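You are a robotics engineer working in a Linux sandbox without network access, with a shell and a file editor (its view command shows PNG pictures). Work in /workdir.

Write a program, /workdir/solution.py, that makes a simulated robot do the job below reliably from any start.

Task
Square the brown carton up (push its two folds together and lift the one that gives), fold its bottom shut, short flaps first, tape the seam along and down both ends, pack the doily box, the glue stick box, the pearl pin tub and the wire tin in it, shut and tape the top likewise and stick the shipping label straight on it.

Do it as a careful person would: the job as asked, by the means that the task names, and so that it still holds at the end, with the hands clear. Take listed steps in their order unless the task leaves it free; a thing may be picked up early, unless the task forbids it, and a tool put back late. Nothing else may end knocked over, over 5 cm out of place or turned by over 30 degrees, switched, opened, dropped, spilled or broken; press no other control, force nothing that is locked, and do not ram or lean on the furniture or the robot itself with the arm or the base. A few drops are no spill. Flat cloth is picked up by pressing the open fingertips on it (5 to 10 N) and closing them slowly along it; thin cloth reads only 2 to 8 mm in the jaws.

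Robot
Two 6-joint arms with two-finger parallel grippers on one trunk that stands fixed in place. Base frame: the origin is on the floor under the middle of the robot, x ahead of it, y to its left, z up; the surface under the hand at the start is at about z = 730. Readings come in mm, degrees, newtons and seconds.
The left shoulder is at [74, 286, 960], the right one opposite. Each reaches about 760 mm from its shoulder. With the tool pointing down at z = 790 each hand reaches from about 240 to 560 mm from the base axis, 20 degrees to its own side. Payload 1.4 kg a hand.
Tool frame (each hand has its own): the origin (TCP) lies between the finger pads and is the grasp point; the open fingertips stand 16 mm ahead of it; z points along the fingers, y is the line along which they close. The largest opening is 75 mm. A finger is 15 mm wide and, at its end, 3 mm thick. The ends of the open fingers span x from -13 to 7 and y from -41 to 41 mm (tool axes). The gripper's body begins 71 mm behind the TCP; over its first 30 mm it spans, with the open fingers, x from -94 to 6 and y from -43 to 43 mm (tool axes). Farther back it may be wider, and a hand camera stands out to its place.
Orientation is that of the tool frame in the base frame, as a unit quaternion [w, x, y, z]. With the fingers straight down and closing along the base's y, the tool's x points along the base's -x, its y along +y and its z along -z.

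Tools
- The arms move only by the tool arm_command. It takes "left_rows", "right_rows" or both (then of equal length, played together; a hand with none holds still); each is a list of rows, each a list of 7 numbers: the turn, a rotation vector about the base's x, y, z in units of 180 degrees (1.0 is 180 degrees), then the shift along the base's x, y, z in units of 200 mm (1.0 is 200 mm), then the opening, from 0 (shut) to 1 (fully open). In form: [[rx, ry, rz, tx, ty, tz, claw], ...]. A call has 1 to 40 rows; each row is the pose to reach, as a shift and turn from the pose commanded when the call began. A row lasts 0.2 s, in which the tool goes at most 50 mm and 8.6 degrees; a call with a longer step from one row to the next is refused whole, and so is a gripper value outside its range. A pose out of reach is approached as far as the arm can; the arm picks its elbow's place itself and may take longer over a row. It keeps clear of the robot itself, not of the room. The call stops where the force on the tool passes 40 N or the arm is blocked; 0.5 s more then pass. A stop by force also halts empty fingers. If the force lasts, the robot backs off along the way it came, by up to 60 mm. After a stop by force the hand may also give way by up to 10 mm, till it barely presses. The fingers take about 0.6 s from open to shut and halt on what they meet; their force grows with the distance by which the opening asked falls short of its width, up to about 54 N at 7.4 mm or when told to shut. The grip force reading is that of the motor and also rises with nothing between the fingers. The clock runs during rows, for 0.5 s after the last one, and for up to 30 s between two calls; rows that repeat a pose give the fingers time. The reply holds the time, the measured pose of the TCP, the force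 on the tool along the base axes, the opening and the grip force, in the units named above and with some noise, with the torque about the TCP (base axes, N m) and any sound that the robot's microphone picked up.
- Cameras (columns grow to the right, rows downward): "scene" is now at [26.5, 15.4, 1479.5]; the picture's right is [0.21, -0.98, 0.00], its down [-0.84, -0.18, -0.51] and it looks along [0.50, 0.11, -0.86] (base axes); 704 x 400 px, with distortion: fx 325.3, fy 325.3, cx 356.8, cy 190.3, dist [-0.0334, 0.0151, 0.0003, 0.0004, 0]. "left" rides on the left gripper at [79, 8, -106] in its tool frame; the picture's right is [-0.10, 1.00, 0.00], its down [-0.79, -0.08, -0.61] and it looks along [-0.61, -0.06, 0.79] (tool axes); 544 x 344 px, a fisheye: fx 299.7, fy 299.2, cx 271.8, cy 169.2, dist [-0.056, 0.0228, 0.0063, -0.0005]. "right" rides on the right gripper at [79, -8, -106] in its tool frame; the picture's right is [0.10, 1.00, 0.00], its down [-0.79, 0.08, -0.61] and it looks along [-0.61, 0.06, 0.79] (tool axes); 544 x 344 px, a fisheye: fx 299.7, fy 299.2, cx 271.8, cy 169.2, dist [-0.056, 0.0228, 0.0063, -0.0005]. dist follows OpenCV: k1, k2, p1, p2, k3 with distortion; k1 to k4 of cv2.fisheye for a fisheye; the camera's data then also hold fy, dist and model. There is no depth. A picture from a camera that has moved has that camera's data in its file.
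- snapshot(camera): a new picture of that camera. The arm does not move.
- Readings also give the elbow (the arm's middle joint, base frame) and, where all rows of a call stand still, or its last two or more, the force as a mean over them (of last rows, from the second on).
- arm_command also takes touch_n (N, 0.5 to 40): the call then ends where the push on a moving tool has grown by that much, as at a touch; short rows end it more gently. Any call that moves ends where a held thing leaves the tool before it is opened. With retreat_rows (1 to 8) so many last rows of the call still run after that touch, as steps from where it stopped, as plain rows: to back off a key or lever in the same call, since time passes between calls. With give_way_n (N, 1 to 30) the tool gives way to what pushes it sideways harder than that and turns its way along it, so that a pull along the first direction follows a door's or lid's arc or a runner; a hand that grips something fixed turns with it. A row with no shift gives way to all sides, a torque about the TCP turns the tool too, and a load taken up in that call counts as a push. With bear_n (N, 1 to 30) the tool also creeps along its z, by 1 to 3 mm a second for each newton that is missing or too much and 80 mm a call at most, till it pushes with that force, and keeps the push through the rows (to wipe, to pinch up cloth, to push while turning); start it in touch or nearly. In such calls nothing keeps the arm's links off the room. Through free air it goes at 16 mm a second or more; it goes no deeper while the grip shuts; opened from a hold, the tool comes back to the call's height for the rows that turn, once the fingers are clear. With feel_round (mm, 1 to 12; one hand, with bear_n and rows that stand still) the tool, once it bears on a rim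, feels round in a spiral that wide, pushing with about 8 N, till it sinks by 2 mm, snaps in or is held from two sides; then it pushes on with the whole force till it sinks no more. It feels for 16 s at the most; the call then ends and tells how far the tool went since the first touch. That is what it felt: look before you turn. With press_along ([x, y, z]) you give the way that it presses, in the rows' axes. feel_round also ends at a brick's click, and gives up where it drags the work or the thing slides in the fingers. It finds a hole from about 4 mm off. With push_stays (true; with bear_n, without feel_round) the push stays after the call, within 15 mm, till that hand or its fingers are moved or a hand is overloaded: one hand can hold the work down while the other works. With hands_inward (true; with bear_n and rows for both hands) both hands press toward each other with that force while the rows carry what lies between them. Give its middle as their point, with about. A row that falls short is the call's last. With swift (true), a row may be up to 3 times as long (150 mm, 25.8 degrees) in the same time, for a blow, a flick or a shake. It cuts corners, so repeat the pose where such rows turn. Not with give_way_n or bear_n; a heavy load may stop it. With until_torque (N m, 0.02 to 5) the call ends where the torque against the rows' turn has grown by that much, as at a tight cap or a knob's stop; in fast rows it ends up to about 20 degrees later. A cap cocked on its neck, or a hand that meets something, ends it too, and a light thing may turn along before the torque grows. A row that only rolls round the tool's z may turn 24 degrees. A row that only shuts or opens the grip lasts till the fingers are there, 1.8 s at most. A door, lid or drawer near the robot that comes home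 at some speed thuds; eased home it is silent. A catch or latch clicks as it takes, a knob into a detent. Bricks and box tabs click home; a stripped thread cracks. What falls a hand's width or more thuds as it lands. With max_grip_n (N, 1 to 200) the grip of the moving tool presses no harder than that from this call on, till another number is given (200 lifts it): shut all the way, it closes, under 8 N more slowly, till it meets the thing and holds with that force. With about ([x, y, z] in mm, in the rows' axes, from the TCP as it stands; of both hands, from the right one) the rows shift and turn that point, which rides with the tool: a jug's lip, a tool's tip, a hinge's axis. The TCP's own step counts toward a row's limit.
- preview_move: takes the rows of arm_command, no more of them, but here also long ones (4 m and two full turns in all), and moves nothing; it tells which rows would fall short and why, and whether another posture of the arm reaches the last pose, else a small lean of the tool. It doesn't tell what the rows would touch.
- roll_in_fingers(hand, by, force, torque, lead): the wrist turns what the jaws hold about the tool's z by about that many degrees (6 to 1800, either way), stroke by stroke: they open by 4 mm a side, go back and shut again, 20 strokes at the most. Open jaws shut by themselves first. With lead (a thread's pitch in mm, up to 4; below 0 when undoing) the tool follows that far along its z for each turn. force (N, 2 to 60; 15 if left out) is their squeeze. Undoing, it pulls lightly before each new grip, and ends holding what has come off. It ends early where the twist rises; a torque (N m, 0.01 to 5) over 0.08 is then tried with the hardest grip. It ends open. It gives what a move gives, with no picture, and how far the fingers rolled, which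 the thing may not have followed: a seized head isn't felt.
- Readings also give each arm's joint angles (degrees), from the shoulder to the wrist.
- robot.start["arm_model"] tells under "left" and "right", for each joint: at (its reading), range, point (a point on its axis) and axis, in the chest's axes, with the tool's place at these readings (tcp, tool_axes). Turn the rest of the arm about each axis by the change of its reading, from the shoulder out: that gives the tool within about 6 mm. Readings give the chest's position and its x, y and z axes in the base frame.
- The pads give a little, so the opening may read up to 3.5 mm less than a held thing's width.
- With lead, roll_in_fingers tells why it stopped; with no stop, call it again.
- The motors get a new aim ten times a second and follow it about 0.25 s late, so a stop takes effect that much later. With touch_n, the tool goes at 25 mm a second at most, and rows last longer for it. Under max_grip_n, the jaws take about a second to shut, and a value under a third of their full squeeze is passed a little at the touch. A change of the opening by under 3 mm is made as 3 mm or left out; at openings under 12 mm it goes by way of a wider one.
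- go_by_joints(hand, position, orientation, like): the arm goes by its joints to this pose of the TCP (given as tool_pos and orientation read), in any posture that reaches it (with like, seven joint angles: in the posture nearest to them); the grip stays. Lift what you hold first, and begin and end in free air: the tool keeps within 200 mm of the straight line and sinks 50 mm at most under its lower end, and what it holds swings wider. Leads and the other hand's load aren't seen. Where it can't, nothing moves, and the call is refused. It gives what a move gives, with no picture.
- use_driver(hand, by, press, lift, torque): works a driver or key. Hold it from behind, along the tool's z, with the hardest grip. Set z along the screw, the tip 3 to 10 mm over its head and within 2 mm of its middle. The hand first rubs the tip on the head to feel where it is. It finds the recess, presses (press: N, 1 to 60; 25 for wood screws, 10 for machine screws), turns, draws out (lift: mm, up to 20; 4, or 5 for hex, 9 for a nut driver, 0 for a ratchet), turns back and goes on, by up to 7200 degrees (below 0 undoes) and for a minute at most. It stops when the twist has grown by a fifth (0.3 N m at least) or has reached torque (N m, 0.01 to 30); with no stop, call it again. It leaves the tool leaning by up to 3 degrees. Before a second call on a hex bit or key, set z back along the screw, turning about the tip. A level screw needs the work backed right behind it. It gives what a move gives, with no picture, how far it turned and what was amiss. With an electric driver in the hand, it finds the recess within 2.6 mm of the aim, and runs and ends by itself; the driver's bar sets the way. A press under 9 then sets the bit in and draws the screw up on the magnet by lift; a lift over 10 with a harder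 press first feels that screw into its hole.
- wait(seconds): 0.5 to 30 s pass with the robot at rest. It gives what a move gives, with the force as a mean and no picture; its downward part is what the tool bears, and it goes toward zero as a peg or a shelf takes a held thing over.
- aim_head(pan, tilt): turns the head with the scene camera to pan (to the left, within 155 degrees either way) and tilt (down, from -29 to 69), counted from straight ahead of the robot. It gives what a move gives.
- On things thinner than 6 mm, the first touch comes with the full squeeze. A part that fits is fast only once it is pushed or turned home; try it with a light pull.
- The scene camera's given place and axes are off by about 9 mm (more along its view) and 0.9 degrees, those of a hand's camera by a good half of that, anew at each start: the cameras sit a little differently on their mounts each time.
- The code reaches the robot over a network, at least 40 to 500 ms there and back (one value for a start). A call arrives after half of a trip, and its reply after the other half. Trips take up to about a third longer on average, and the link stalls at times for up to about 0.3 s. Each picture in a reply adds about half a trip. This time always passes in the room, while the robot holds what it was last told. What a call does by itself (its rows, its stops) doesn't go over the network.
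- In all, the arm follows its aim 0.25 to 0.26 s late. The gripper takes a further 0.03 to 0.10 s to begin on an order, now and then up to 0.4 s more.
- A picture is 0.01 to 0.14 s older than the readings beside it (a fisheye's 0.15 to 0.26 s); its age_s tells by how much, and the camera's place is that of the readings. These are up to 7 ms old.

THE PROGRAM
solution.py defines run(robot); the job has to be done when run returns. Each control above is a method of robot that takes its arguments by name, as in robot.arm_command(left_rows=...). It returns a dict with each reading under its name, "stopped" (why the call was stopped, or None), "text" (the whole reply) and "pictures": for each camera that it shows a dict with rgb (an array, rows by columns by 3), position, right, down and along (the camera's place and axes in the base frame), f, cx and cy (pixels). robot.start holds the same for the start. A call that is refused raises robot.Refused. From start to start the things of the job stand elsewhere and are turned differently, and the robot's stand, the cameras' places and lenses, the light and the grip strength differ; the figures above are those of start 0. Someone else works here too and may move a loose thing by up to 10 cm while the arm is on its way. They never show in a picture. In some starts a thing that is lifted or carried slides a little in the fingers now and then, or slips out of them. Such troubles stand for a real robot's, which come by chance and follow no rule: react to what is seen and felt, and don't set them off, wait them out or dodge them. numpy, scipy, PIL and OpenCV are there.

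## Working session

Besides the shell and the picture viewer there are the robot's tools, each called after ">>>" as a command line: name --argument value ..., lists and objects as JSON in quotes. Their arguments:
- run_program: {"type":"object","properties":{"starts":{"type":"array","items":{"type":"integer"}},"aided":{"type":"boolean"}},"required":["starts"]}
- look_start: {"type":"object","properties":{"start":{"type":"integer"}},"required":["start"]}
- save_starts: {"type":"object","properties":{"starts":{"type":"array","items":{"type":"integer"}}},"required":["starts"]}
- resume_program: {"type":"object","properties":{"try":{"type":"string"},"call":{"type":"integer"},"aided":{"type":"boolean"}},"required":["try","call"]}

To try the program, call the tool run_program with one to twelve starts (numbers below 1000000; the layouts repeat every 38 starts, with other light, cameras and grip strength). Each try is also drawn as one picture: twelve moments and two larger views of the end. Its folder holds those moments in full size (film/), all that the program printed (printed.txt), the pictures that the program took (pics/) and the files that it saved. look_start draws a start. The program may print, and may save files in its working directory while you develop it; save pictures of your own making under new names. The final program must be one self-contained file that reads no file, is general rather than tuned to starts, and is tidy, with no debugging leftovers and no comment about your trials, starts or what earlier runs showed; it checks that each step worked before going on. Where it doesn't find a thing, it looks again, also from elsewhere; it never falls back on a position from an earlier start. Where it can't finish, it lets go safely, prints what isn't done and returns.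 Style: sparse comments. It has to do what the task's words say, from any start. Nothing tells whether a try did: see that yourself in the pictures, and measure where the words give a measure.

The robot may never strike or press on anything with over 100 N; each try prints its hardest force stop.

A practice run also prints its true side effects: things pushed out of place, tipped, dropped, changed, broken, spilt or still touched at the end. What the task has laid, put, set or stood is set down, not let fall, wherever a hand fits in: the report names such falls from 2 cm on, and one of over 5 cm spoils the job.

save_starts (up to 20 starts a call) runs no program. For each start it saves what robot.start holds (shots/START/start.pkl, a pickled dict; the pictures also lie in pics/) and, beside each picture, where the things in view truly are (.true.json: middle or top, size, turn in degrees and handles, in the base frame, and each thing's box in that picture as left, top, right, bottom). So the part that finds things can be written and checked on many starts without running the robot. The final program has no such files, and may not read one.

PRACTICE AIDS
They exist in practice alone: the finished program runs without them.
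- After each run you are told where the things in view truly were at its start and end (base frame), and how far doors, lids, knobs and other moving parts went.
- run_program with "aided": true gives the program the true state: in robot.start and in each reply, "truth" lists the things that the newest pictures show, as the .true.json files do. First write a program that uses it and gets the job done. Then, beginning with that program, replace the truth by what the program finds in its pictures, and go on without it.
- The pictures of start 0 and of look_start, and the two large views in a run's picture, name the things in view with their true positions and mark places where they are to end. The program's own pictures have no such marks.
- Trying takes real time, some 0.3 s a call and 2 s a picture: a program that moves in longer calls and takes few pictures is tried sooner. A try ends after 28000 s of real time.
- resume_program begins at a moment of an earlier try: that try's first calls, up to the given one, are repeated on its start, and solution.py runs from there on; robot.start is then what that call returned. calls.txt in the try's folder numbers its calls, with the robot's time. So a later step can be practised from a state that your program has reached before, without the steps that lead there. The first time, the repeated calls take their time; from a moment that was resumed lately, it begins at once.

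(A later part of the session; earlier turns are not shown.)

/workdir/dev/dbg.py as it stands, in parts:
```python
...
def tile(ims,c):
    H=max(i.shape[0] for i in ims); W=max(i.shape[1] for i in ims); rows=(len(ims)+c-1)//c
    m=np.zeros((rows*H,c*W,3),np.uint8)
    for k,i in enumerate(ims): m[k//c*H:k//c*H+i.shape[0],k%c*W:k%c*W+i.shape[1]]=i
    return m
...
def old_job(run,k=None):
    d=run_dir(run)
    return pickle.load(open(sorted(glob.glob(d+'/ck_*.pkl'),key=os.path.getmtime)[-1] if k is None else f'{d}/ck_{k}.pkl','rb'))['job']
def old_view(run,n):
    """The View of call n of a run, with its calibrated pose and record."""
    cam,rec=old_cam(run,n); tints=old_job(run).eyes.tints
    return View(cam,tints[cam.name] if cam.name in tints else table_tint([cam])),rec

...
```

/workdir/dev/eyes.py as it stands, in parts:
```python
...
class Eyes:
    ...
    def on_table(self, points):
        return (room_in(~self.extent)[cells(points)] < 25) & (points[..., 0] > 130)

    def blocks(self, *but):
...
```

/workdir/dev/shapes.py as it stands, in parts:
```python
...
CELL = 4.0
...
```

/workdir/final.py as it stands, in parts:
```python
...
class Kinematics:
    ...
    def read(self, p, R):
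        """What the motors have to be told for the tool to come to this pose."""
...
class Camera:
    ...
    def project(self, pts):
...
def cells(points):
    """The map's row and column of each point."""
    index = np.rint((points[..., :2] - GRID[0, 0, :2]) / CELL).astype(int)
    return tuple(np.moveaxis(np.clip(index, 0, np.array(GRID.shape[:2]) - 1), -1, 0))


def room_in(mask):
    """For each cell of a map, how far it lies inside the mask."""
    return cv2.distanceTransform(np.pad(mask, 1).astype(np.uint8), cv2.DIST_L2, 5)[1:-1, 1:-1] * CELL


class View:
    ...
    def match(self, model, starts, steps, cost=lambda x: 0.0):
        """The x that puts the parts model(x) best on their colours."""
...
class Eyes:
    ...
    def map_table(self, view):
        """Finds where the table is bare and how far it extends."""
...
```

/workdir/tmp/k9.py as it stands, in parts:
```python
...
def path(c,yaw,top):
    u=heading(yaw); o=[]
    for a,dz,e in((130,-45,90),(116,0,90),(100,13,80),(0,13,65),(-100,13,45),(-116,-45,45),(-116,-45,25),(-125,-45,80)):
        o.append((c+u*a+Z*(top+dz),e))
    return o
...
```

View /workdir/tmp/a.png

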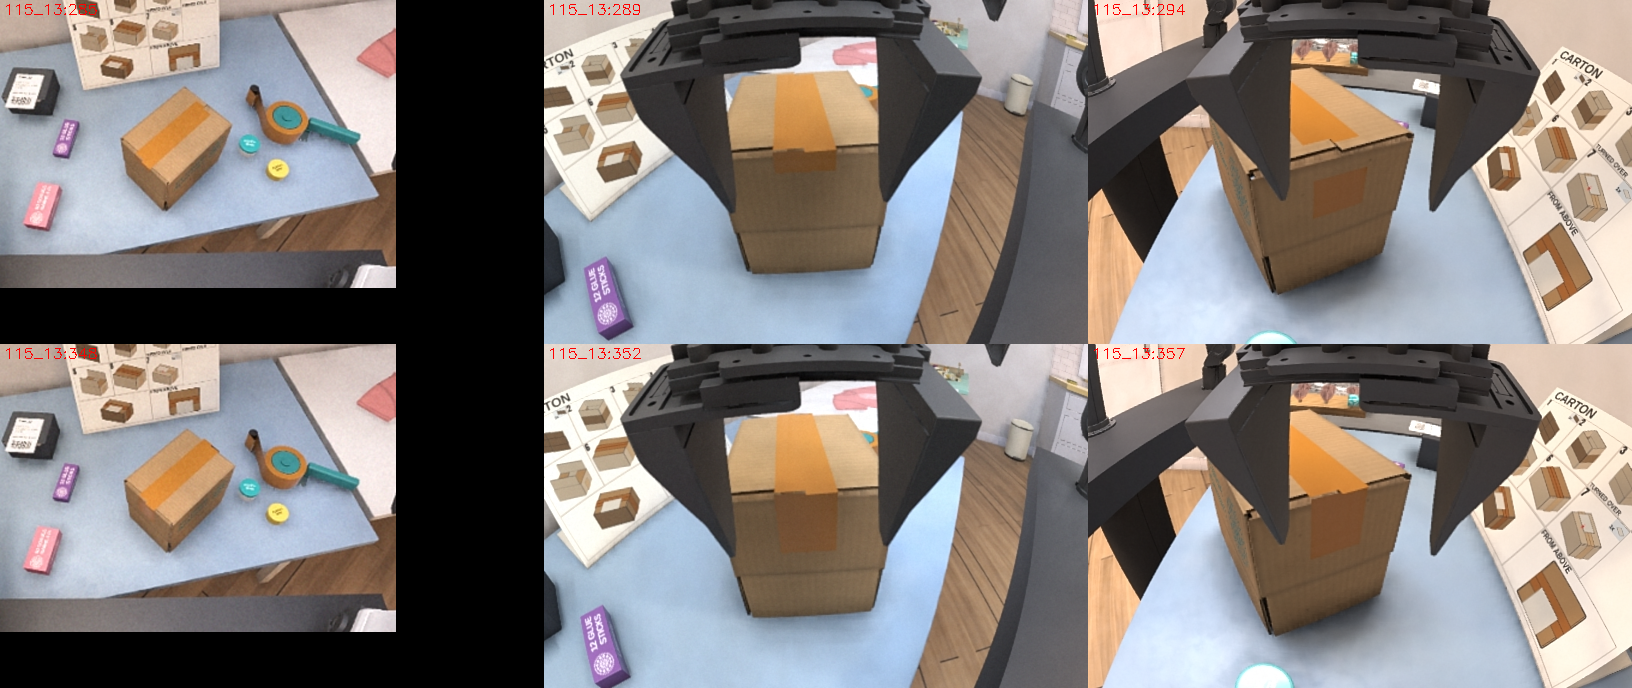

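>>> run_program --starts '[25,26,27,28,29,30,31]' --aided true

```text
start 25: the program ran to its end; ended at 1017 s after 586 calls; force stops 0; side effects: none; picture: runs/116_start25/film.png
truly, at the start (base frame, mm): brown carton middle [410.0, -97.0, 732.0], turned -79.0 degrees; doily box middle [505.0, 123.0, 746.0], turned 43.0 degrees; brown carton inside top [371.0, -105.0, 803.0], turned -79.0 degrees; glue stick box middle [398.0, 264.0, 741.0], turned -5.0 degrees; pearl pin tub middle [648.0, -321.0, 747.0], turned -146.0 degrees; wire tin middle [765.0, -383.0, 743.0], turned 48.0 degrees; shipping label middle [585.0, 237.0, 805.0], turned -90.0 degrees; doily ruffle middle [320.0, 468.0, 769.0], turned 31.0 degrees; doily ruffle middle [304.0, 553.0, 769.0], turned -110.0 degrees; doily ruffle middle [386.0, 569.0, 769.0], turned -63.0 degrees; ribbon bow middle [426.0, 489.0, 762.0], turned 101.0 degrees; doily ruffle middle [238.0, 452.0, 769.0], turned -16.0 degrees; pick board middle [312.0, 510.0, 743.0], turned -79.0 degrees; doily ruffle middle [221.0, 537.0, 769.0], turned -157.0 degrees; teal tape gun middle [542.0, -521.0, 759.0], turned 21.0 degrees; brown carton right bottom flap middle [366.0, -279.0, 734.0], turned to -0.0 degrees (shut 90.0, open 0.0)
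truly, at the end (base frame, mm): brown carton middle [476.0, -10.0, 777.0], turned -52.0 degrees; doily box middle [395.0, -45.0, 753.0], turned -51.0 degrees; brown carton inside top [419.0, -53.0, 738.0], turned -52.0 degrees; glue stick box middle [447.0, -19.0, 748.0], turned -50.0 degrees; shipping label middle [401.0, -63.0, 825.0], turned -141.0 degrees; doily ruffle middle [238.0, 452.0, 769.0], turned -16.0 degrees; doily ruffle middle [320.0, 468.0, 769.0], turned 31.0 degrees; doily ruffle middle [221.0, 537.0, 769.0], turned -157.0 degrees; doily ruffle middle [304.0, 553.0, 769.0], turned -110.0 degrees; ribbon bow middle [426.0, 489.0, 762.0], turned 101.0 degrees; pick board middle [312.0, 510.0, 743.0], turned -79.0 degrees; doily ruffle middle [386.0, 569.0, 769.0], turned -63.0 degrees; teal tape gun middle [537.0, -520.0, 759.0], turned 21.0 degrees; brown carton back wall middle [366.0, -102.0, 777.0], turned to 92.7 degrees (shut 90.0, open 0.0); brown carton back top flap middle [395.0, -80.0, 823.0], turned to 90.1 degrees (shut 90.0, open 0.0); brown carton right top flap middle [460.0, -109.0, 819.0], turned to 89.8 degrees (shut 90.0, open 0.0)
truly, parts that move: brown carton right bottom flap turns from 90 (shut) to 0 (open) degrees: -0 at the start, -0 to 158.3 on the way, 89.7 at the end; brown carton back bottom flap turns from 90 (shut) to 0 (open) degrees: 0 at the start, -1.3 to 90.3 on the way, 90 at the end; brown carton left wall turns from 90 (shut) to 0 (open) degrees: 2 at the start, 2 to 135 on the way, 87.3 at the end; brown carton left top flap turns from 90 (shut) to 0 (open) degrees: 0 at the start, -5.6 to 95.8 on the way, 89.8 at the end; brown carton left bottom flap turns from 90 (shut) to 0 (open) degrees: 0 at the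 start, -5.4 to 95 on the way, 89.7 at the end; brown carton front top flap turns from 90 (shut) to 0 (open) degrees: 0 at the start, -1.4 to 90.3 on the way, 90.2 at the end; brown carton front bottom flap turns from 90 (shut) to 0 (open) degrees: 0 at the start, -0.2 to 90.4 on the way, 90 at the end; brown carton back wall turns from 90 (shut) to 0 (open) degrees: 178 at the start, 45 to 178 on the way, 92.7 at the end
  #216 take_gun:94<tape_seam:189  R [ 480.4 -502.4  839.1] F[ 1.7 -2.1 -0.6] o0.0  stopped in row 5 (right hand): the held thing left the tool; the commanded pose is now the measured one 
!! #216 Upset stopped in row 5 (right hand): the held thing left the tool; the commanded pose is now the measured one take_gun:94<tape_seam:189
@299 taped [1.0, 1.0, 1.0] 0.3s
!! #379 Upset the wire tin has moved confirm:122<take:55
@534 taped [1.0, 1.0, 1.0] 0.2s
  ~ label 0.0 1.0177169898430287
== done call 586 t1017 c[476, -10, 777] y-52 t90 bbf=90 btf=90 fbf=90 ftf=90 lbf=90 ltf=90 lw=87 rbf=90 rtf=90 | doily -26,-14,23 y1 t0 | glue -14,43,18 y2 t0 | pearl 6,4,56 y-34 t0 | wire -51,-3,52 y-80 t0 | shipping -8,-20,95 y-89 t0

start 26: the program ran to its end; ended at 945 s after 538 calls; force stops 0; side effects: none; picture: runs/116_start26/film.png
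truly, at the start (base frame, mm): brown carton middle [389.0, 5.0, 732.0], turned -64.0 degrees; doily box middle [395.0, 240.0, 746.0], turned -17.0 degrees; brown carton inside top [353.0, -13.0, 803.0], turned -64.0 degrees; glue stick box middle [474.0, 403.0, 741.0], turned -164.0 degrees; pearl pin tub middle [652.0, -204.0, 747.0], turned 102.0 degrees; wire tin middle [779.0, -335.0, 743.0], turned 157.0 degrees; shipping label middle [593.0, 317.0, 805.0], turned -88.0 degrees; brown carton left wall middle [375.0, 32.0, 738.0], turned to 2.0 degrees (shut 90.0, open 0.0); brown carton left bottom flap middle [306.0, -2.0, 738.0], turned to 0.0 degrees (shut 90.0, open 0.0); brown carton left top flap middle [445.0, 66.0, 738.0], turned to 0.0 degrees (shut 90.0, open 0.0); brown carton front bottom flap middle [316.0, -31.0, 732.0], turned to 0.0 degrees (shut 90.0, open 0.0); brown carton front top flap middle [462.0, 40.0, 732.0], turned to 0.0 degrees (shut 90.0, open 0.0); teal tape gun middle [513.0, -411.0, 759.0], turned 22.0 degrees; brown carton right bottom flap middle [394.0, -182.0, 734.0], turned to -0.0 degrees (shut 90.0, open 0.0); brown carton back bottom flap middle [377.0, -157.0, 741.0], turned to 0.0 degrees (shut 90.0, open 0.0); brown carton back wall middle [450.0, -121.0, 741.0], turned to 178.0 degrees (shut 90.0, open 0.0)
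truly, at the end (base frame, mm): brown carton middle [481.0, -9.0, 777.0], turned -49.0 degrees; glue stick box middle [446.0, -18.0, 748.0], turned 132.0 degrees; shipping label middle [408.0, -70.0, 825.0], turned -137.0 degrees; doily ruffle middle [285.0, 574.0, 769.0], turned 31.0 degrees; doily ruffle middle [202.0, 558.0, 769.0], turned -16.0 degrees; ribbon bow middle [390.0, 595.0, 762.0], turned 101.0 degrees; doily ruffle middle [268.0, 659.0, 769.0], turned -110.0 degrees; doily ruffle middle [186.0, 643.0, 769.0], turned -157.0 degrees; pick board middle [277.0, 617.0, 743.0], turned -79.0 degrees; doily ruffle middle [351.0, 675.0, 769.0], turned -63.0 degrees; teal tape gun middle [511.0, -411.0, 759.0], turned 22.0 degrees; brown carton back wall middle [377.0, -109.0, 777.0], turned to 92.7 degrees (shut 90.0, open 0.0); brown carton back top flap middle [404.0, -85.0, 823.0], turned to 90.1 degrees (shut 90.0, open 0.0); label feeder middle [619.0, 318.0, 767.0], turned -88.0 degrees; brown carton right top flap middle [472.0, -110.0, 819.0], turned to 89.9 degrees (shut 90.0, open 0.0); brown carton right wall middle [497.0, -135.0, 777.0], turned to 87.3 degrees (shut 90.0, open 0.0)
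truly, parts that move: brown carton left wall turns from 90 (shut) to 0 (open) degrees: 2 at the start, 2 to 135 on the way, 87.3 at the end; brown carton left bottom flap turns from 90 (shut) to 0 (open) degrees: 0 at the start, -4.9 to 98.2 on the way, 89.7 at the end; brown carton left top flap turns from 90 (shut) to 0 (open) degrees: 0 at the start, -5.4 to 96 on the way, 89.9 at the end; brown carton front bottom flap turns from 90 (shut) to 0 (open) degrees: 0 at the start, -0.3 to 90.5 on the way, 90 at the end; brown carton front top flap turns from 90 (shut) to 0 (open) degrees: 0 at the start, -1.3 to 90.3 on the way, 90.2 at the end; brown carton right bottom flap turns from 90 (shut) to 0 (open) degrees: -0 at the start, -0 to 158.5 on the way, 89.7 at the end; brown carton back bottom flap turns from 90 (shut) to 0 (open) degrees: 0 at the start, -1.2 to 90.3 on the way, 90 at the end; brown carton back wall turns from 90 (shut) to 0 (open) degrees: 178 at the start, 45 to 178 on the way, 92.7 at the end
@253 taped [1.0, 1.0, 1.0] 0.3s
!! #322 Upset the wire tin has moved confirm:122<take:55
@486 taped [1.0, 1.0, 1.0] 0.3s
  ~ label 0.8680514693260193 1.007617728531856
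== done call 538 t945 c[481, -9, 777] y-49 t90 bbf=90 btf=90 fbf=90 ftf=90 lbf=90 ltf=90 lw=87 rbf=90 rtf=90 | doily -21,-12,23 y4 t0 | glue -20,39,18 y1 t0 | pearl 2,-6,56 y52 t0 | wire -57,-9,52 y-28 t0 | shipping -5,-23,95 y-88 t0

start 27: the program ran to its end; ended at 551 s after 306 calls; force stops 0; side effects: none; picture: runs/116_start27/film.png
truly, at the start (base frame, mm): brown carton middle [370.0, -140.0, 732.0], turned -46.0 degrees; doily box middle [255.0, 150.0, 746.0], turned 28.0 degrees; brown carton inside top [342.0, -167.0, 803.0], turned -46.0 degrees; glue stick box middle [290.0, 306.0, 741.0], turned -171.0 degrees; pearl pin tub middle [640.0, -212.0, 747.0], turned -69.0 degrees; wire tin middle [660.0, -338.0, 743.0], turned -41.0 degrees; shipping label middle [576.0, 304.0, 805.0], turned -101.0 degrees; brown carton left top flap middle [404.0, -64.0, 738.0], turned to 0.0 degrees (shut 90.0, open 0.0); brown carton left wall middle [349.0, -118.0, 738.0], turned to 2.0 degrees (shut 90.0, open 0.0); brown carton left bottom flap middle [293.0, -172.0, 738.0], turned to 0.0 degrees (shut 90.0, open 0.0); brown carton front bottom flap middle [312.0, -196.0, 732.0], turned to 0.0 degrees (shut 90.0, open 0.0); brown carton front top flap middle [428.0, -83.0, 732.0], turned to 0.0 degrees (shut 90.0, open 0.0); brown carton back bottom flap middle [409.0, -297.0, 741.0], turned to 0.0 degrees (shut 90.0, open 0.0); brown carton back wall middle [467.0, -240.0, 741.0], turned to 178.0 degrees (shut 90.0, open 0.0); brown carton back top flap middle [526.0, -183.0, 741.0], turned to 0.0 degrees (shut 90.0, open 0.0); teal tape gun middle [471.0, -450.0, 759.0], turned 21.0 degrees
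truly, at the end (base frame, mm): brown carton middle [407.0, 51.0, 777.0], turned -45.0 degrees; doily box middle [255.0, 150.0, 746.0], turned 28.0 degrees; brown carton inside top [357.0, 0.0, 738.0], turned -45.0 degrees; glue stick box middle [375.0, 41.0, 748.0], turned 138.0 degrees; pearl pin tub middle [554.0, -289.0, 747.0], turned -77.0 degrees; wire tin middle [455.0, -305.0, 743.0], turned -38.0 degrees; shipping label middle [576.0, 304.0, 805.0], turned -101.0 degrees; doily ruffle middle [249.0, 539.0, 769.0], turned 31.0 degrees; doily ruffle middle [167.0, 523.0, 769.0], turned -16.0 degrees; ribbon bow middle [355.0, 559.0, 762.0], turned 101.0 degrees; doily ruffle middle [233.0, 623.0, 769.0], turned -110.0 degrees; pick board middle [241.0, 581.0, 743.0], turned -79.0 degrees; doily ruffle middle [316.0, 639.0, 769.0], turned -63.0 degrees; doily ruffle middle [151.0, 607.0, 769.0], turned -157.0 degrees; teal tape gun middle [484.0, -459.0, 759.0], turned 55.0 degrees; brown carton left top flap middle [287.0, 69.0, 855.0], turned to -0.2 degrees (shut 90.0, open 0.0)
truly, parts that move: brown carton left top flap turns from 90 (shut) to 0 (open) degrees: 0 at the start, -0.2 to 0 on the way, -0.2 at the end; brown carton left wall turns from 90 (shut) to 0 (open) degrees: 2 at the start, 2 to 135 on the way, 87.2 at the end; brown carton left bottom flap turns from 90 (shut) to 0 (open) degrees: 0 at the start, -5.3 to 96.6 on the way, 89.8 at the end; brown carton front bottom flap turns from 90 (shut) to 0 (open) degrees: 0 at the start, -0.3 to 90.3 on the way, 90.2 at the end; brown carton front top flap turns from 90 (shut) to 0 (open) degrees: 0 at the start, -1.4 to 1.9 on the way, 0.6 at the end; brown carton back bottom flap turns from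 90 (shut) to 0 (open) degrees: 0 at the start, -1.2 to 90.3 on the way, 90.1 at the end; brown carton back wall turns from 90 (shut) to 0 (open) degrees: 178 at the start, 45 to 178 on the way, 92.8 at the end; brown carton back top flap turns from 90 (shut) to 0 (open) degrees: 0 at the start, -2 to 1.7 on the way, 1.1 at the end
@259 taped [1.0, 1.0, 1.0] 0.3s
!! #306 Stuck the doily box can't be brought into the carton pack:240<attempt:15
STUCK in 8 packing the doily box c[407, 51, 777] y-45 t90 bbf=90 fbf=90 lbf=90 lw=87 rbf=90 | glue -19,42,18 y3 t0

start 28: the program ran to its end; ended at 1004 s after 552 calls; force stops 0; side effects: none; picture: runs/116_start28/film.png
truly, at the start (base frame, mm): brown carton middle [342.0, -32.0, 732.0], turned -81.0 degrees; doily box middle [269.0, 211.0, 746.0], turned 115.0 degrees; brown carton inside top [303.0, -38.0, 803.0], turned -81.0 degrees; glue stick box middle [493.0, 204.0, 741.0], turned -40.0 degrees; pearl pin tub middle [698.0, -347.0, 747.0], turned -142.0 degrees; wire tin middle [560.0, -187.0, 743.0], turned 27.0 degrees; shipping label middle [562.0, 346.0, 805.0], turned -103.0 degrees; ribbon bow middle [320.0, 595.0, 762.0], turned 101.0 degrees; doily ruffle middle [214.0, 574.0, 769.0], turned 31.0 degrees; doily ruffle middle [280.0, 675.0, 769.0], turned -63.0 degrees; doily ruffle middle [198.0, 659.0, 769.0], turned -110.0 degrees; pick board middle [206.0, 617.0, 743.0], turned -79.0 degrees; doily ruffle middle [132.0, 558.0, 769.0], turned -16.0 degrees; doily ruffle middle [115.0, 643.0, 769.0], turned -157.0 degrees; teal tape gun middle [449.0, -402.0, 759.0], turned 19.0 degrees; brown carton right bottom flap middle [293.0, -212.0, 734.0], turned to -0.0 degrees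 (shut 90.0, open 0.0)
truly, at the end (base frame, mm): brown carton middle [476.0, -10.0, 777.0], turned -51.0 degrees; shipping label middle [405.0, -66.0, 826.0], turned -138.0 degrees; doily ruffle middle [214.0, 574.0, 769.0], turned 31.0 degrees; ribbon bow middle [320.0, 595.0, 762.0], turned 101.0 degrees; doily ruffle middle [132.0, 558.0, 769.0], turned -16.0 degrees; teal tape gun middle [448.0, -402.0, 759.0], turned 19.0 degrees; doily ruffle middle [198.0, 659.0, 769.0], turned -110.0 degrees; pick board middle [206.0, 617.0, 743.0], turned -79.0 degrees; doily ruffle middle [280.0, 675.0, 769.0], turned -63.0 degrees; label feeder middle [588.0, 340.0, 767.0], turned -103.0 degrees; brown carton back wall middle [369.0, -106.0, 777.0], turned to 92.7 degrees (shut 90.0, open 0.0); brown carton back top flap middle [396.0, -83.0, 823.0], turned to 90.2 degrees (shut 90.0, open 0.0); brown carton right top flap middle [463.0, -110.0, 819.0], turned to 90.2 degrees (shut 90.0, open 0.0); brown carton right wall middle [487.0, -137.0, 777.0], turned to 87.3 degrees (shut 90.0, open 0.0)
truly, parts that move: brown carton right bottom flap turns from 90 (shut) to 0 (open) degrees: -0 at the start, -0 to 158.4 on the way, 89.7 at the end; brown carton left wall turns from 90 (shut) to 0 (open) degrees: 2 at the start, 2 to 135 on the way, 87.3 at the end; brown carton left top flap turns from 90 (shut) to 0 (open) degrees: 0 at the start, -5.5 to 97.2 on the way, 89.9 at the end; brown carton left bottom flap turns from 90 (shut) to 0 (open) degrees: 0 at the start, -5.4 to 97.7 on the way, 89.7 at the end; brown carton front top flap turns from 90 (shut) to 0 (open) degrees: 0 at the start, -1.3 to 90.4 on the way, 90.2 at the end; brown carton front bottom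 flap turns from 90 (shut) to 0 (open) degrees: 0 at the start, 0 to 90.4 on the way, 90 at the end; brown carton back wall turns from 90 (shut) to 0 (open) degrees: 178 at the start, 45 to 178 on the way, 92.7 at the end; brown carton back top flap turns from 90 (shut) to 0 (open) degrees: 0 at the start, -2 to 90.3 on the way, 90.2 at the end
@282 taped [1.0, 1.0, 1.0] 0.3s
@496 taped [1.0, 1.0, 1.0] 0.2s
  ~ label 2.174743890762329 0.968432594644506
== done call 552 t1004 c[476, -10, 777] y-51 t90 bbf=90 btf=90 fbf=90 ftf=90 lbf=90 ltf=90 lw=87 rbf=90 rtf=90 | doily -21,-8,23 y7 t0 | glue -8,51,18 y7 t0 | pearl 2,0,56 y4 t0 | wire -54,-5,52 y-69 t0 | shipping -5,-19,96 y-87 t0

start 29: the program ran to its end; ended at 985 s after 566 calls; force stops 0; side effects: none; picture: runs/116_start29/film.png
truly, at the start (base frame, mm): brown carton middle [281.0, 27.0, 732.0], turned -70.0 degrees; doily box middle [400.0, 227.0, 746.0], turned 68.0 degrees; brown carton inside top [244.0, 14.0, 803.0], turned -70.0 degrees; glue stick box middle [227.0, 381.0, 741.0], turned 26.0 degrees; pearl pin tub middle [546.0, -166.0, 747.0], turned -32.0 degrees; wire tin middle [660.0, -282.0, 743.0], turned -63.0 degrees; shipping label middle [500.0, 349.0, 805.0], turned -70.0 degrees; brown carton left top flap middle [344.0, 82.0, 738.0], turned to 0.0 degrees (shut 90.0, open 0.0); teal tape gun middle [406.0, -374.0, 759.0], turned 28.0 degrees; brown carton front top flap middle [358.0, 55.0, 732.0], turned to 0.0 degrees (shut 90.0, open 0.0); brown carton left wall middle [271.0, 55.0, 738.0], turned to 2.0 degrees (shut 90.0, open 0.0); label feeder middle [524.0, 358.0, 767.0], turned -70.0 degrees; brown carton left bottom flap middle [198.0, 29.0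, 738.0], turned to 0.0 degrees (shut 90.0, open 0.0); brown carton front bottom flap middle [205.0, -1.0, 732.0], turned to 0.0 degrees (shut 90.0, open 0.0); brown carton right bottom flap middle [266.0, -159.0, 734.0], turned to -0.0 degrees (shut 90.0, open 0.0); brown carton back top flap middle [405.0, -77.0, 741.0], turned to 0.0 degrees (shut 90.0, open 0.0)
truly, at the end (base frame, mm): brown carton middle [477.0, -14.0, 777.0], turned -52.0 degrees; shipping label middle [406.0, -72.0, 826.0], turned -140.0 degrees; teal tape gun middle [403.0, -378.0, 759.0], turned 28.0 degrees; doily ruffle middle [179.0, 610.0, 769.0], turned 31.0 degrees; ribbon bow middle [284.0, 630.0, 762.0], turned 101.0 degrees; label feeder middle [524.0, 358.0, 767.0], turned -70.0 degrees; doily ruffle middle [245.0, 710.0, 769.0], turned -63.0 degrees; pick board middle [171.0, 652.0, 743.0], turned -79.0 degrees; doily ruffle middle [162.0, 694.0, 769.0], turned -110.0 degrees; brown carton back wall middle [368.0, -108.0, 777.0], turned to 92.7 degrees (shut 90.0, open 0.0); brown carton back top flap middle [396.0, -86.0, 823.0], turned to 90.1 degrees (shut 90.0, open 0.0); brown carton right top flap middle [462.0, -114.0, 819.0], turned to 89.9 degrees (shut 90.0, open 0.0); brown carton right wall middle [485.0, -142.0, 777.0], turned to 87.3 degrees (shut 90.0, open 0.0)
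truly, parts that move: brown carton left top flap turns from 90 (shut) to 0 (open) degrees: 0 at the start, -5.5 to 98 on the way, 89.9 at the end; brown carton front top flap turns from 90 (shut) to 0 (open) degrees: 0 at the start, -1.4 to 90.3 on the way, 90.2 at the end; brown carton left wall turns from 90 (shut) to 0 (open) degrees: 2 at the start, 2 to 135 on the way, 87.3 at the end; brown carton left bottom flap turns from 90 (shut) to 0 (open) degrees: 0 at the start, -5 to 98.6 on the way, 89.7 at the end; brown carton front bottom flap turns from 90 (shut) to 0 (open) degrees: 0 at the start, -0.4 to 90.4 on the way, 90 at the end; brown carton right bottom flap turns from 90 (shut) to 0 (open) degrees: -0 at the start, -0 to 160.8 on the way, 89.7 at the end; brown carton back top flap turns from 90 (shut) to 0 (open) degrees: 0 at the start, -1.2 to 90.4 on the way, 90.1 at the end; brown carton back bottom flap turns from 90 (shut) to 0 (open) degrees: 0 at the start, -1.2 to 90.3 on the way, 90 at the end
!! #72 Upset the doily box has moved confirm:122<take:55
@299 taped [1.0, 1.0, 1.0] 0.3s
  #336 stow:176<pack:235 {'touch_n': 8} L [379.1   2.4 766.5] F[-2.9  1.3  2.9] o39.3   {'the left forearm leant on something, up to 5 N': ''}
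  #337 stow:180<pack:235 {'max_grip_n': 200} L [381.1  -0.1 765.4] F[-1.5  1.7  3.1] o48.3   {'the left forearm leant on something, up to 6 N': ''}
  #338 stow:182<pack:235  L [357.5 -19.1 950.3] F[-3.4  2.6 -1.1] o48.3   {'the left forearm leant on something, up to 5 N': ''}
@512 taped [1.0, 1.0, 1.0] 0.3s
  ~ label 0.0 0.9695867959372114
== done call 566 t985 c[477, -14, 777] y-52 t90 bbf=90 btf=90 fbf=90 ftf=90 lbf=90 ltf=90 lw=87 rbf=90 rtf=90 | doily -18,-8,23 y6 t0 | glue -13,48,18 y6 t0 | pearl 5,0,56 y-41 t0 | wire -54,-8,52 y-73 t0 | shipping -1,-20,96 y-88 t0

start 30: the program ran to its end; ended at 1006 s after 531 calls; force stops 0; side effects: none; picture: runs/116_start30/film.png
truly, at the start (base frame, mm): brown carton middle [395.0, -155.0, 732.0], turned -84.0 degrees; doily box middle [451.0, 204.0, 746.0], turned 25.0 degrees; brown carton inside top [356.0, -159.0, 803.0], turned -84.0 degrees; glue stick box middle [444.0, 51.0, 741.0], turned 54.0 degrees; pearl pin tub middle [577.0, -211.0, 747.0], turned 112.0 degrees; wire tin middle [680.0, -352.0, 743.0], turned -2.0 degrees; shipping label middle [649.0, 278.0, 805.0], turned -116.0 degrees; doily ruffle middle [285.0, 504.0, 769.0], turned 31.0 degrees; doily ruffle middle [202.0, 488.0, 769.0], turned -16.0 degrees; ribbon bow middle [390.0, 524.0, 762.0], turned 101.0 degrees; doily ruffle middle [268.0, 588.0, 769.0], turned -110.0 degrees; doily ruffle middle [186.0, 572.0, 769.0], turned -157.0 degrees; pick board middle [277.0, 546.0, 743.0], turned -79.0 degrees; doily ruffle middle [351.0, 604.0, 769.0], turned -63.0 degrees; brown carton back bottom flap middle [330.0, -303.0, 741.0], turned to 0.0 degrees (shut 90.0, open 0.0); brown carton back wall middle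 [410.0, -294.0, 741.0], turned to 178.0 degrees (shut 90.0, open 0.0)
truly, at the end (base frame, mm): brown carton middle [470.0, -11.0, 777.0], turned -56.0 degrees; shipping label middle [397.0, -62.0, 825.0], turned -145.0 degrees; doily ruffle middle [285.0, 504.0, 769.0], turned 31.0 degrees; doily ruffle middle [202.0, 488.0, 769.0], turned -16.0 degrees; ribbon bow middle [390.0, 524.0, 762.0], turned 101.0 degrees; doily ruffle middle [268.0, 588.0, 769.0], turned -110.0 degrees; doily ruffle middle [186.0, 572.0, 769.0], turned -157.0 degrees; pick board middle [277.0, 546.0, 743.0], turned -79.0 degrees; doily ruffle middle [351.0, 604.0, 769.0], turned -63.0 degrees; teal tape gun middle [505.0, -488.0, 759.0], turned 22.0 degrees; brown carton right top flap middle [448.0, -110.0, 819.0], turned to 90.7 degrees (shut 90.0, open 0.0); brown carton back wall middle [355.0, -97.0, 777.0], turned to 92.7 degrees (shut 90.0, open 0.0); brown carton back top flap middle [384.0, -77.0, 823.0], turned to 90.1 degrees (shut 90.0, open 0.0); brown carton right wall middle [469.0, -139.0, 777.0], turned to 87.3 degrees (shut 90.0, open 0.0); brown carton left wall middle [355.0, 30.0, 777.0], turned to 87.3 degrees (shut 90.0, open 0.0)
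truly, parts that move: brown carton back bottom flap turns from 90 (shut) to 0 (open) degrees: 0 at the start, -1.3 to 90.3 on the way, 90 at the end; brown carton back wall turns from 90 (shut) to 0 (open) degrees: 178 at the start, 45 to 178 on the way, 92.7 at the end; brown carton left wall turns from 90 (shut) to 0 (open) degrees: 2 at the start, 2 to 135 on the way, 87.3 at the end; brown carton left top flap turns from 90 (shut) to 0 (open) degrees: 0 at the start, -5.3 to 96.1 on the way, 89.8 at the end; brown carton left bottom flap turns from 90 (shut) to 0 (open) degrees: 0 at the start, -4.9 to 96.8 on the way, 89.7 at the end; brown carton front top flap turns from 90 (shut) to 0 (open) degrees: 0 at the start, -1.3 to 90.3 on the way, 90.2 at the end; brown carton front bottom flap turns from 90 (shut) to 0 (open) degrees: 0 at the start, -0.4 to 90.4 on the way, 90 at the end; brown carton back top flap turns from 90 (shut) to 0 (open) degrees: 0 at the start, -1.4 to 90.4 on the way, 90.1 at the end
!! #86 Upset the doily box has moved confirm:122<take:55
@263 taped [1.0, 1.0, 1.0] 0.3s
@479 taped [1.0, 1.0, 1.0] 0.2s
  ~ label 0.8425243496894836 1.0013273314866113
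== done call 531 t1006 c[470, -11, 777] y-56 t90 bbf=90 btf=90 fbf=90 ftf=90 lbf=90 ltf=90 lw=87 rbf=90 rtf=91 | doily -14,-1,23 y8 t0 | glue -13,60,18 y12 t0 | pearl 10,8,56 y22 t0 | wire -46,-6,52 y-48 t0 | shipping -2,-17,95 y-89 t0

start 31: the program ran to its end; ended at 1047 s after 531 calls; force stops 0; side effects: none; picture: runs/116_start31/film.png
truly, at the start (base frame, mm): brown carton middle [317.0, 5.0, 732.0], turned -68.0 degrees; doily box middle [319.0, 233.0, 746.0], turned -16.0 degrees; brown carton inside top [280.0, -10.0, 803.0], turned -68.0 degrees; glue stick box middle [342.0, 420.0, 741.0], turned -10.0 degrees; pearl pin tub middle [580.0, -155.0, 747.0], turned -61.0 degrees; wire tin middle [561.0, -241.0, 743.0], turned 132.0 degrees; shipping label middle [493.0, 332.0, 805.0], turned -81.0 degrees; teal tape gun middle [436.0, -415.0, 759.0], turned 21.0 degrees; brown carton left top flap middle [377.0, 62.0, 738.0], turned to 0.0 degrees (shut 90.0, open 0.0); brown carton left wall middle [306.0, 33.0, 738.0], turned to 2.0 degrees (shut 90.0, open 0.0); brown carton front top flap middle [392.0, 36.0, 732.0], turned to 0.0 degrees (shut 90.0, open 0.0); brown carton left bottom flap middle [234.0, 4.0, 738.0], turned to 0.0 degrees (shut 90.0, open 0.0); label feeder middle [519.0, 336.0, 767.0], turned -81.0 degrees; brown carton front bottom flap middle [242.0, -26.0, 732.0], turned to 0.0 degrees (shut 90.0, open 0.0); brown carton back top flap middle [445.0, -94.0, 741.0], turned to 0.0 degrees (shut 90.0, open 0.0); brown carton back wall middle [370.0, -124.0, 741.0], turned to 178.0 degrees (shut 90.0, open 0.0)
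truly, at the end (base frame, mm): brown carton middle [472.0, -14.0, 777.0], turned -53.0 degrees; brown carton inside top [414.0, -56.0, 738.0], turned -53.0 degrees; shipping label middle [396.0, -68.0, 826.0], turned -141.0 degrees; doily ruffle middle [214.0, 574.0, 769.0], turned 31.0 degrees; ribbon bow middle [320.0, 595.0, 762.0], turned 101.0 degrees; doily ruffle middle [132.0, 558.0, 769.0], turned -16.0 degrees; teal tape gun middle [434.0, -416.0, 759.0], turned 21.0 degrees; doily ruffle middle [198.0, 659.0, 769.0], turned -110.0 degrees; pick board middle [206.0, 617.0, 743.0], turned -79.0 degrees; doily ruffle middle [280.0, 675.0, 769.0], turned -63.0 degrees; label feeder middle [519.0, 336.0, 767.0], turned -81.0 degrees; brown carton back wall middle [360.0, -104.0, 777.0], turned to 92.7 degrees (shut 90.0, open 0.0); brown carton back top flap middle [389.0, -83.0, 823.0], turned to 90.1 degrees (shut 90.0, open 0.0); brown carton right top flap middle [454.0, -113.0, 819.0], turned to 90.0 degrees (shut 90.0, open 0.0); brown carton right wall middle [477.0, -141.0, 777.0], turned to 87.3 degrees (shut 90.0, open 0.0)
truly, parts that move: brown carton left top flap turns from 90 (shut) to 0 (open) degrees: 0 at the start, -5.5 to 98.7 on the way, 89.9 at the end; brown carton left wall turns from 90 (shut) to 0 (open) degrees: 2 at the start, 2 to 135 on the way, 87.3 at the end; brown carton front top flap turns from 90 (shut) to 0 (open) degrees: 0 at the start, -3.1 to 90.4 on the way, 90.2 at the end; brown carton left bottom flap turns from 90 (shut) to 0 (open) degrees: 0 at the start, -5.2 to 100.3 on the way, 89.7 at the end; brown carton front bottom flap turns from 90 (shut) to 0 (open) degrees: 0 at the start, -0.4 to 90.4 on the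 way, 90 at the end; brown carton back top flap turns from 90 (shut) to 0 (open) degrees: 0 at the start, -1.6 to 90.4 on the way, 90.1 at the end; brown carton back wall turns from 90 (shut) to 0 (open) degrees: 178 at the start, 45 to 178 on the way, 92.7 at the end; brown carton right bottom flap turns from 90 (shut) to 0 (open) degrees: -0 at the start, -0 to 158.5 on the way, 89.7 at the end
@260 taped [1.0, 1.0, 1.0] 0.3s
@475 taped [1.0, 1.0, 1.0] 0.3s
  ~ label 0.0 1.0009810710987996
== done call 531 t1046 c[472, -14, 777] y-53 t90 bbf=90 btf=90 fbf=90 ftf=90 lbf=90 ltf=90 lw=87 rbf=90 rtf=90 | doily -12,-3,23 y9 t3 | glue 8,57,18 y10 t0 | pearl 13,5,55 y68 t3 | wire -42,-2,53 y74 t3 | shipping -6,-22,96 y-88 t0
```

```bash
cd /workdir/dev; grep -n "doily\|^==\|spot\|drag_plan\|parking" ../runs/116_start27/log.txt | cut -c1-200 | head -50
```

```text
1:== 0 finding the things call 0 t0 | c[370, -140, 732] y-46 t0 lw=2
46:@66 locate doily box worth 0.72 [ 255.1  149.9 -149.7] err [ 0.1 -0.1] 2.3 0.1s
50:== 1 squaring the carton up call 66 t81 | c[370, -140, 732] y-46 t0 lw=2
53:@68 locate doily box worth 0.72 [ 255.   150.1 -148.4] err [-0.   0.1] 3.6 0.1s
66:@79 locate doily box worth 0.74 [ 497.  -988.8  -82.2] err [  242.  -1138.8] 69.8 0.1s
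87:== 2 standing the carton up call 98 t149 | c[384, -13, 732] y-93 t0 lw=81
100:== 3 folding the bottom shut call 111 t176 | c[348, -94, 846] y-45 t90 lw=76
149:== 4 getting the tape gun ready call 148 t247 | c[366, -111, 846] y-45 t90 bbf=50 fbf=53 ftf=2 lbf=89 lw=87 rbf=90
152:@149 parking ((array([ 487.9, -455.9,  730. ]), 56), (array([-60., -17.,   1.]), array([[-0.8,  0. ,  0.6],
155:@150 locate doily box worth 0.76 [ 495.9 -995.1  -82.2] err [  240.9 -1145.1] 69.8 0.1s
159:@151 locate doily box worth 0.77 [ 496.1 -993.1  -82. ] err [  241.1 -1143.1] 70.0 0.1s
168:@159 spot (array([ 556., -288.,  730.]), 1.385917850812192, 25) 0.2s
182:@173 spot (array([ 460., -304.,  730.]), -0.5729386976834859, 50) 0.2s
188:@180 locate doily box worth 0.77 [ 496.1 -993.   -82. ] err [  241.1 -1143. ] 70.0 0.1s
204:== 5 taping the bottom call 195 t326 | c[366, -111, 846] y-45 t90 bbf=50 fbf=53 ftf=2 lbf=89 lw=87 rbf=90
275:== 6 turning the carton over call 259 t462 | c[371, -114, 846] y-43 t90 bbf=90 fbf=90 ftf=2 lbf=90 lw=87 rbf=90
303:== 7 packing the glue stick box call 283 t514 | c[407, 50, 777] y-45 t90 bbf=90 fbf=90 lbf=90 lw=87 rbf=90
323:== 8 packing the doily box call 303 t550 | c[407, 51, 777] y-45 t90 bbf=90 fbf=90 lbf=90 lw=87 rbf=90 | glue -19,42,18 y3 t0
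325:@305 locate doily box worth 0.76 [ 495.8 -993.6  -81.6] err [  240.8 -1143.6] 70.4 0.1s
326:@306 locate doily box worth 0.77 [ 496.2 -993.4  -81.6] err [  241.2 -1143.4] 70.4 0.1s
327:@306 drag_plan None 0.0s
328:@306 drag_plan None 0.0s
329:!! #306 Stuck the doily box can't be brought into the carton pack:240<attempt:15
330:STUCK in 8 packing the doily box c[407, 51, 777] y-45 t90 bbf=90 fbf=90 lbf=90 lw=87 rbf=90 | glue -19,42,18 y3 t0
```

```bash
cd /workdir/dev; cat > /tmp/t.py <<'E'
import sys; sys.path.insert(0,'/workdir/dev')
from dbg import *
ims=[]
for run,n in (('116_27',150),('116_25',66),('116_30',66)):
    v,rec=old_view(run,n); job=old_job(run); e=job.eyes; e.map_table(v)
    im=np.ascontiguousarray(v.cam.rgb[...,::-1]).copy()
    cs=cv2.findContours(e.extent.astype(np.uint8),cv2.RETR_EXTERNAL,cv2.CHAIN_APPROX_NONE)[0][0][:,0]
    px=v.cam.project(GRID[cs[:,1],cs[:,0]]); cv2.polylines(im,[px.astype(np.int32)],True,(0,0,255),1)
    ims.append(im); print(run,GRID[e.extent][:,:2].min(0),GRID[e.extent][:,:2].max(0))
cv2.imwrite('/workdir/tmp/a.png',tile(ims,2))
E
python3 /tmp/t.py
```

```text
116_27 [ 188. -596.] [956. 476.]
116_25 [ 188. -664.] [956. 408.]
116_30 [ 192. -628.] [956. 436.]
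```

View /workdir/tmp/a.png

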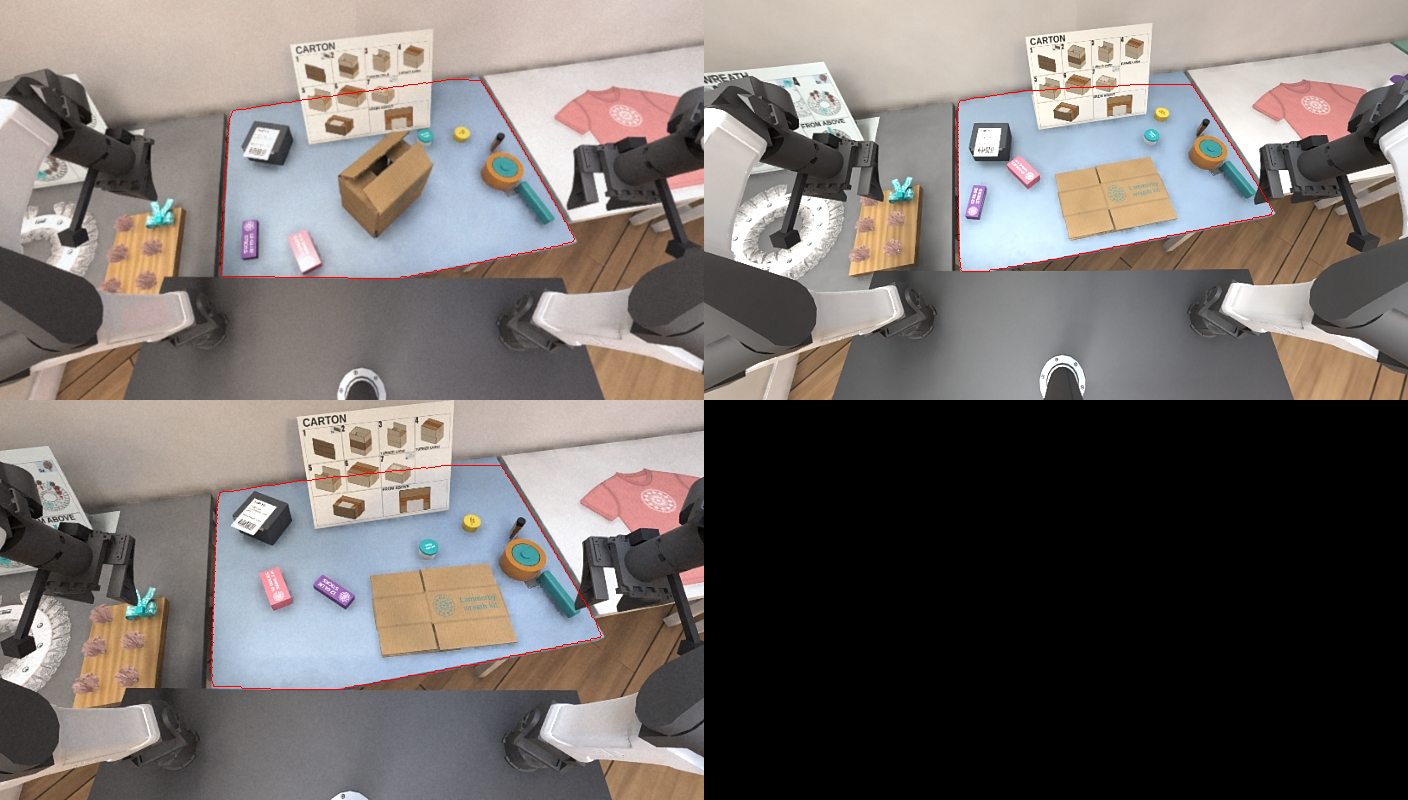

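```bash
cd /workdir; python3 - <<'E'
p='dev/eyes.py'; s=open(p).read()
s=s.replace('''        return (room_in(~self.extent)[cells(points)] < 25) & (points[..., 0] > 130)
''','''        beyond = cv2.distanceTransform((~self.extent).astype(np.uint8), cv2.DIST_L2, 5) * CELL
        return (beyond[cells(points)] < 25) & (np.abs(points[..., :2] - (540, -40)) < (410, 680)).all(-1)
''')
open(p,'w').write(s)
E
cat > dev/worth.sh <<'E'
#!/bin/bash
# least worth of true sightings, and greatest of false ones, over runs
cd /workdir/runs; cat $(for r in "$@"; do ls ${r}_start*/log.txt; done) | grep " locate " | python3 -c "
import sys,re,collections
T=collections.defaultdict(list);F=collections.defaultdict(list)
for l in sys.stdin:
    m=re.match(r'@\d+ locate (.*) worth ([\d.]+) .* err \[ *(\S+) +(\S+) *\]',l)
    if m and '(old)' not in l: (T if abs(float(m[3]))+abs(float(m[4]))<25 else F)[m[1]].append(float(m[2]))
for k in T: print(k,len(T[k]),sorted(T[k])[:6],'| false',sorted(F[k])[-4:])"
E
chmod +x dev/worth.sh; dev/worth.sh 111 115 116
```

```text
flat carton 51 [0.92, 0.92, 0.94, 0.94, 0.95, 0.95] | false [0.99, 0.99, 0.99, 0.99]
tape gun 143 [0.4, 0.42, 0.65, 0.65, 0.7, 0.73] | false [0.33, 0.34, 0.38, 0.38]
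shipping label 36 [0.93, 0.94, 0.94, 0.95, 0.95, 0.96] | false []
doily box 116 [0.72, 0.72, 0.95, 0.95, 0.95, 0.95] | false [0.76, 0.77, 0.77, 0.77]
glue stick box 112 [0.77, 0.78, 0.78, 0.78, 0.79, 0.8] | false []
pearl pin tub 122 [0.56, 0.58, 0.58, 0.58, 0.59, 0.59] | false [0.59, 0.62, 0.62, 0.67]
wire tin 119 [0.8, 0.81, 0.81, 0.81, 0.82, 0.82] | false [0.0, 0.0, 0.0, 0.53]
upturned tape gun 2 [0.61, 0.8] | false [0.29, 0.3, 0.35, 0.39]
```

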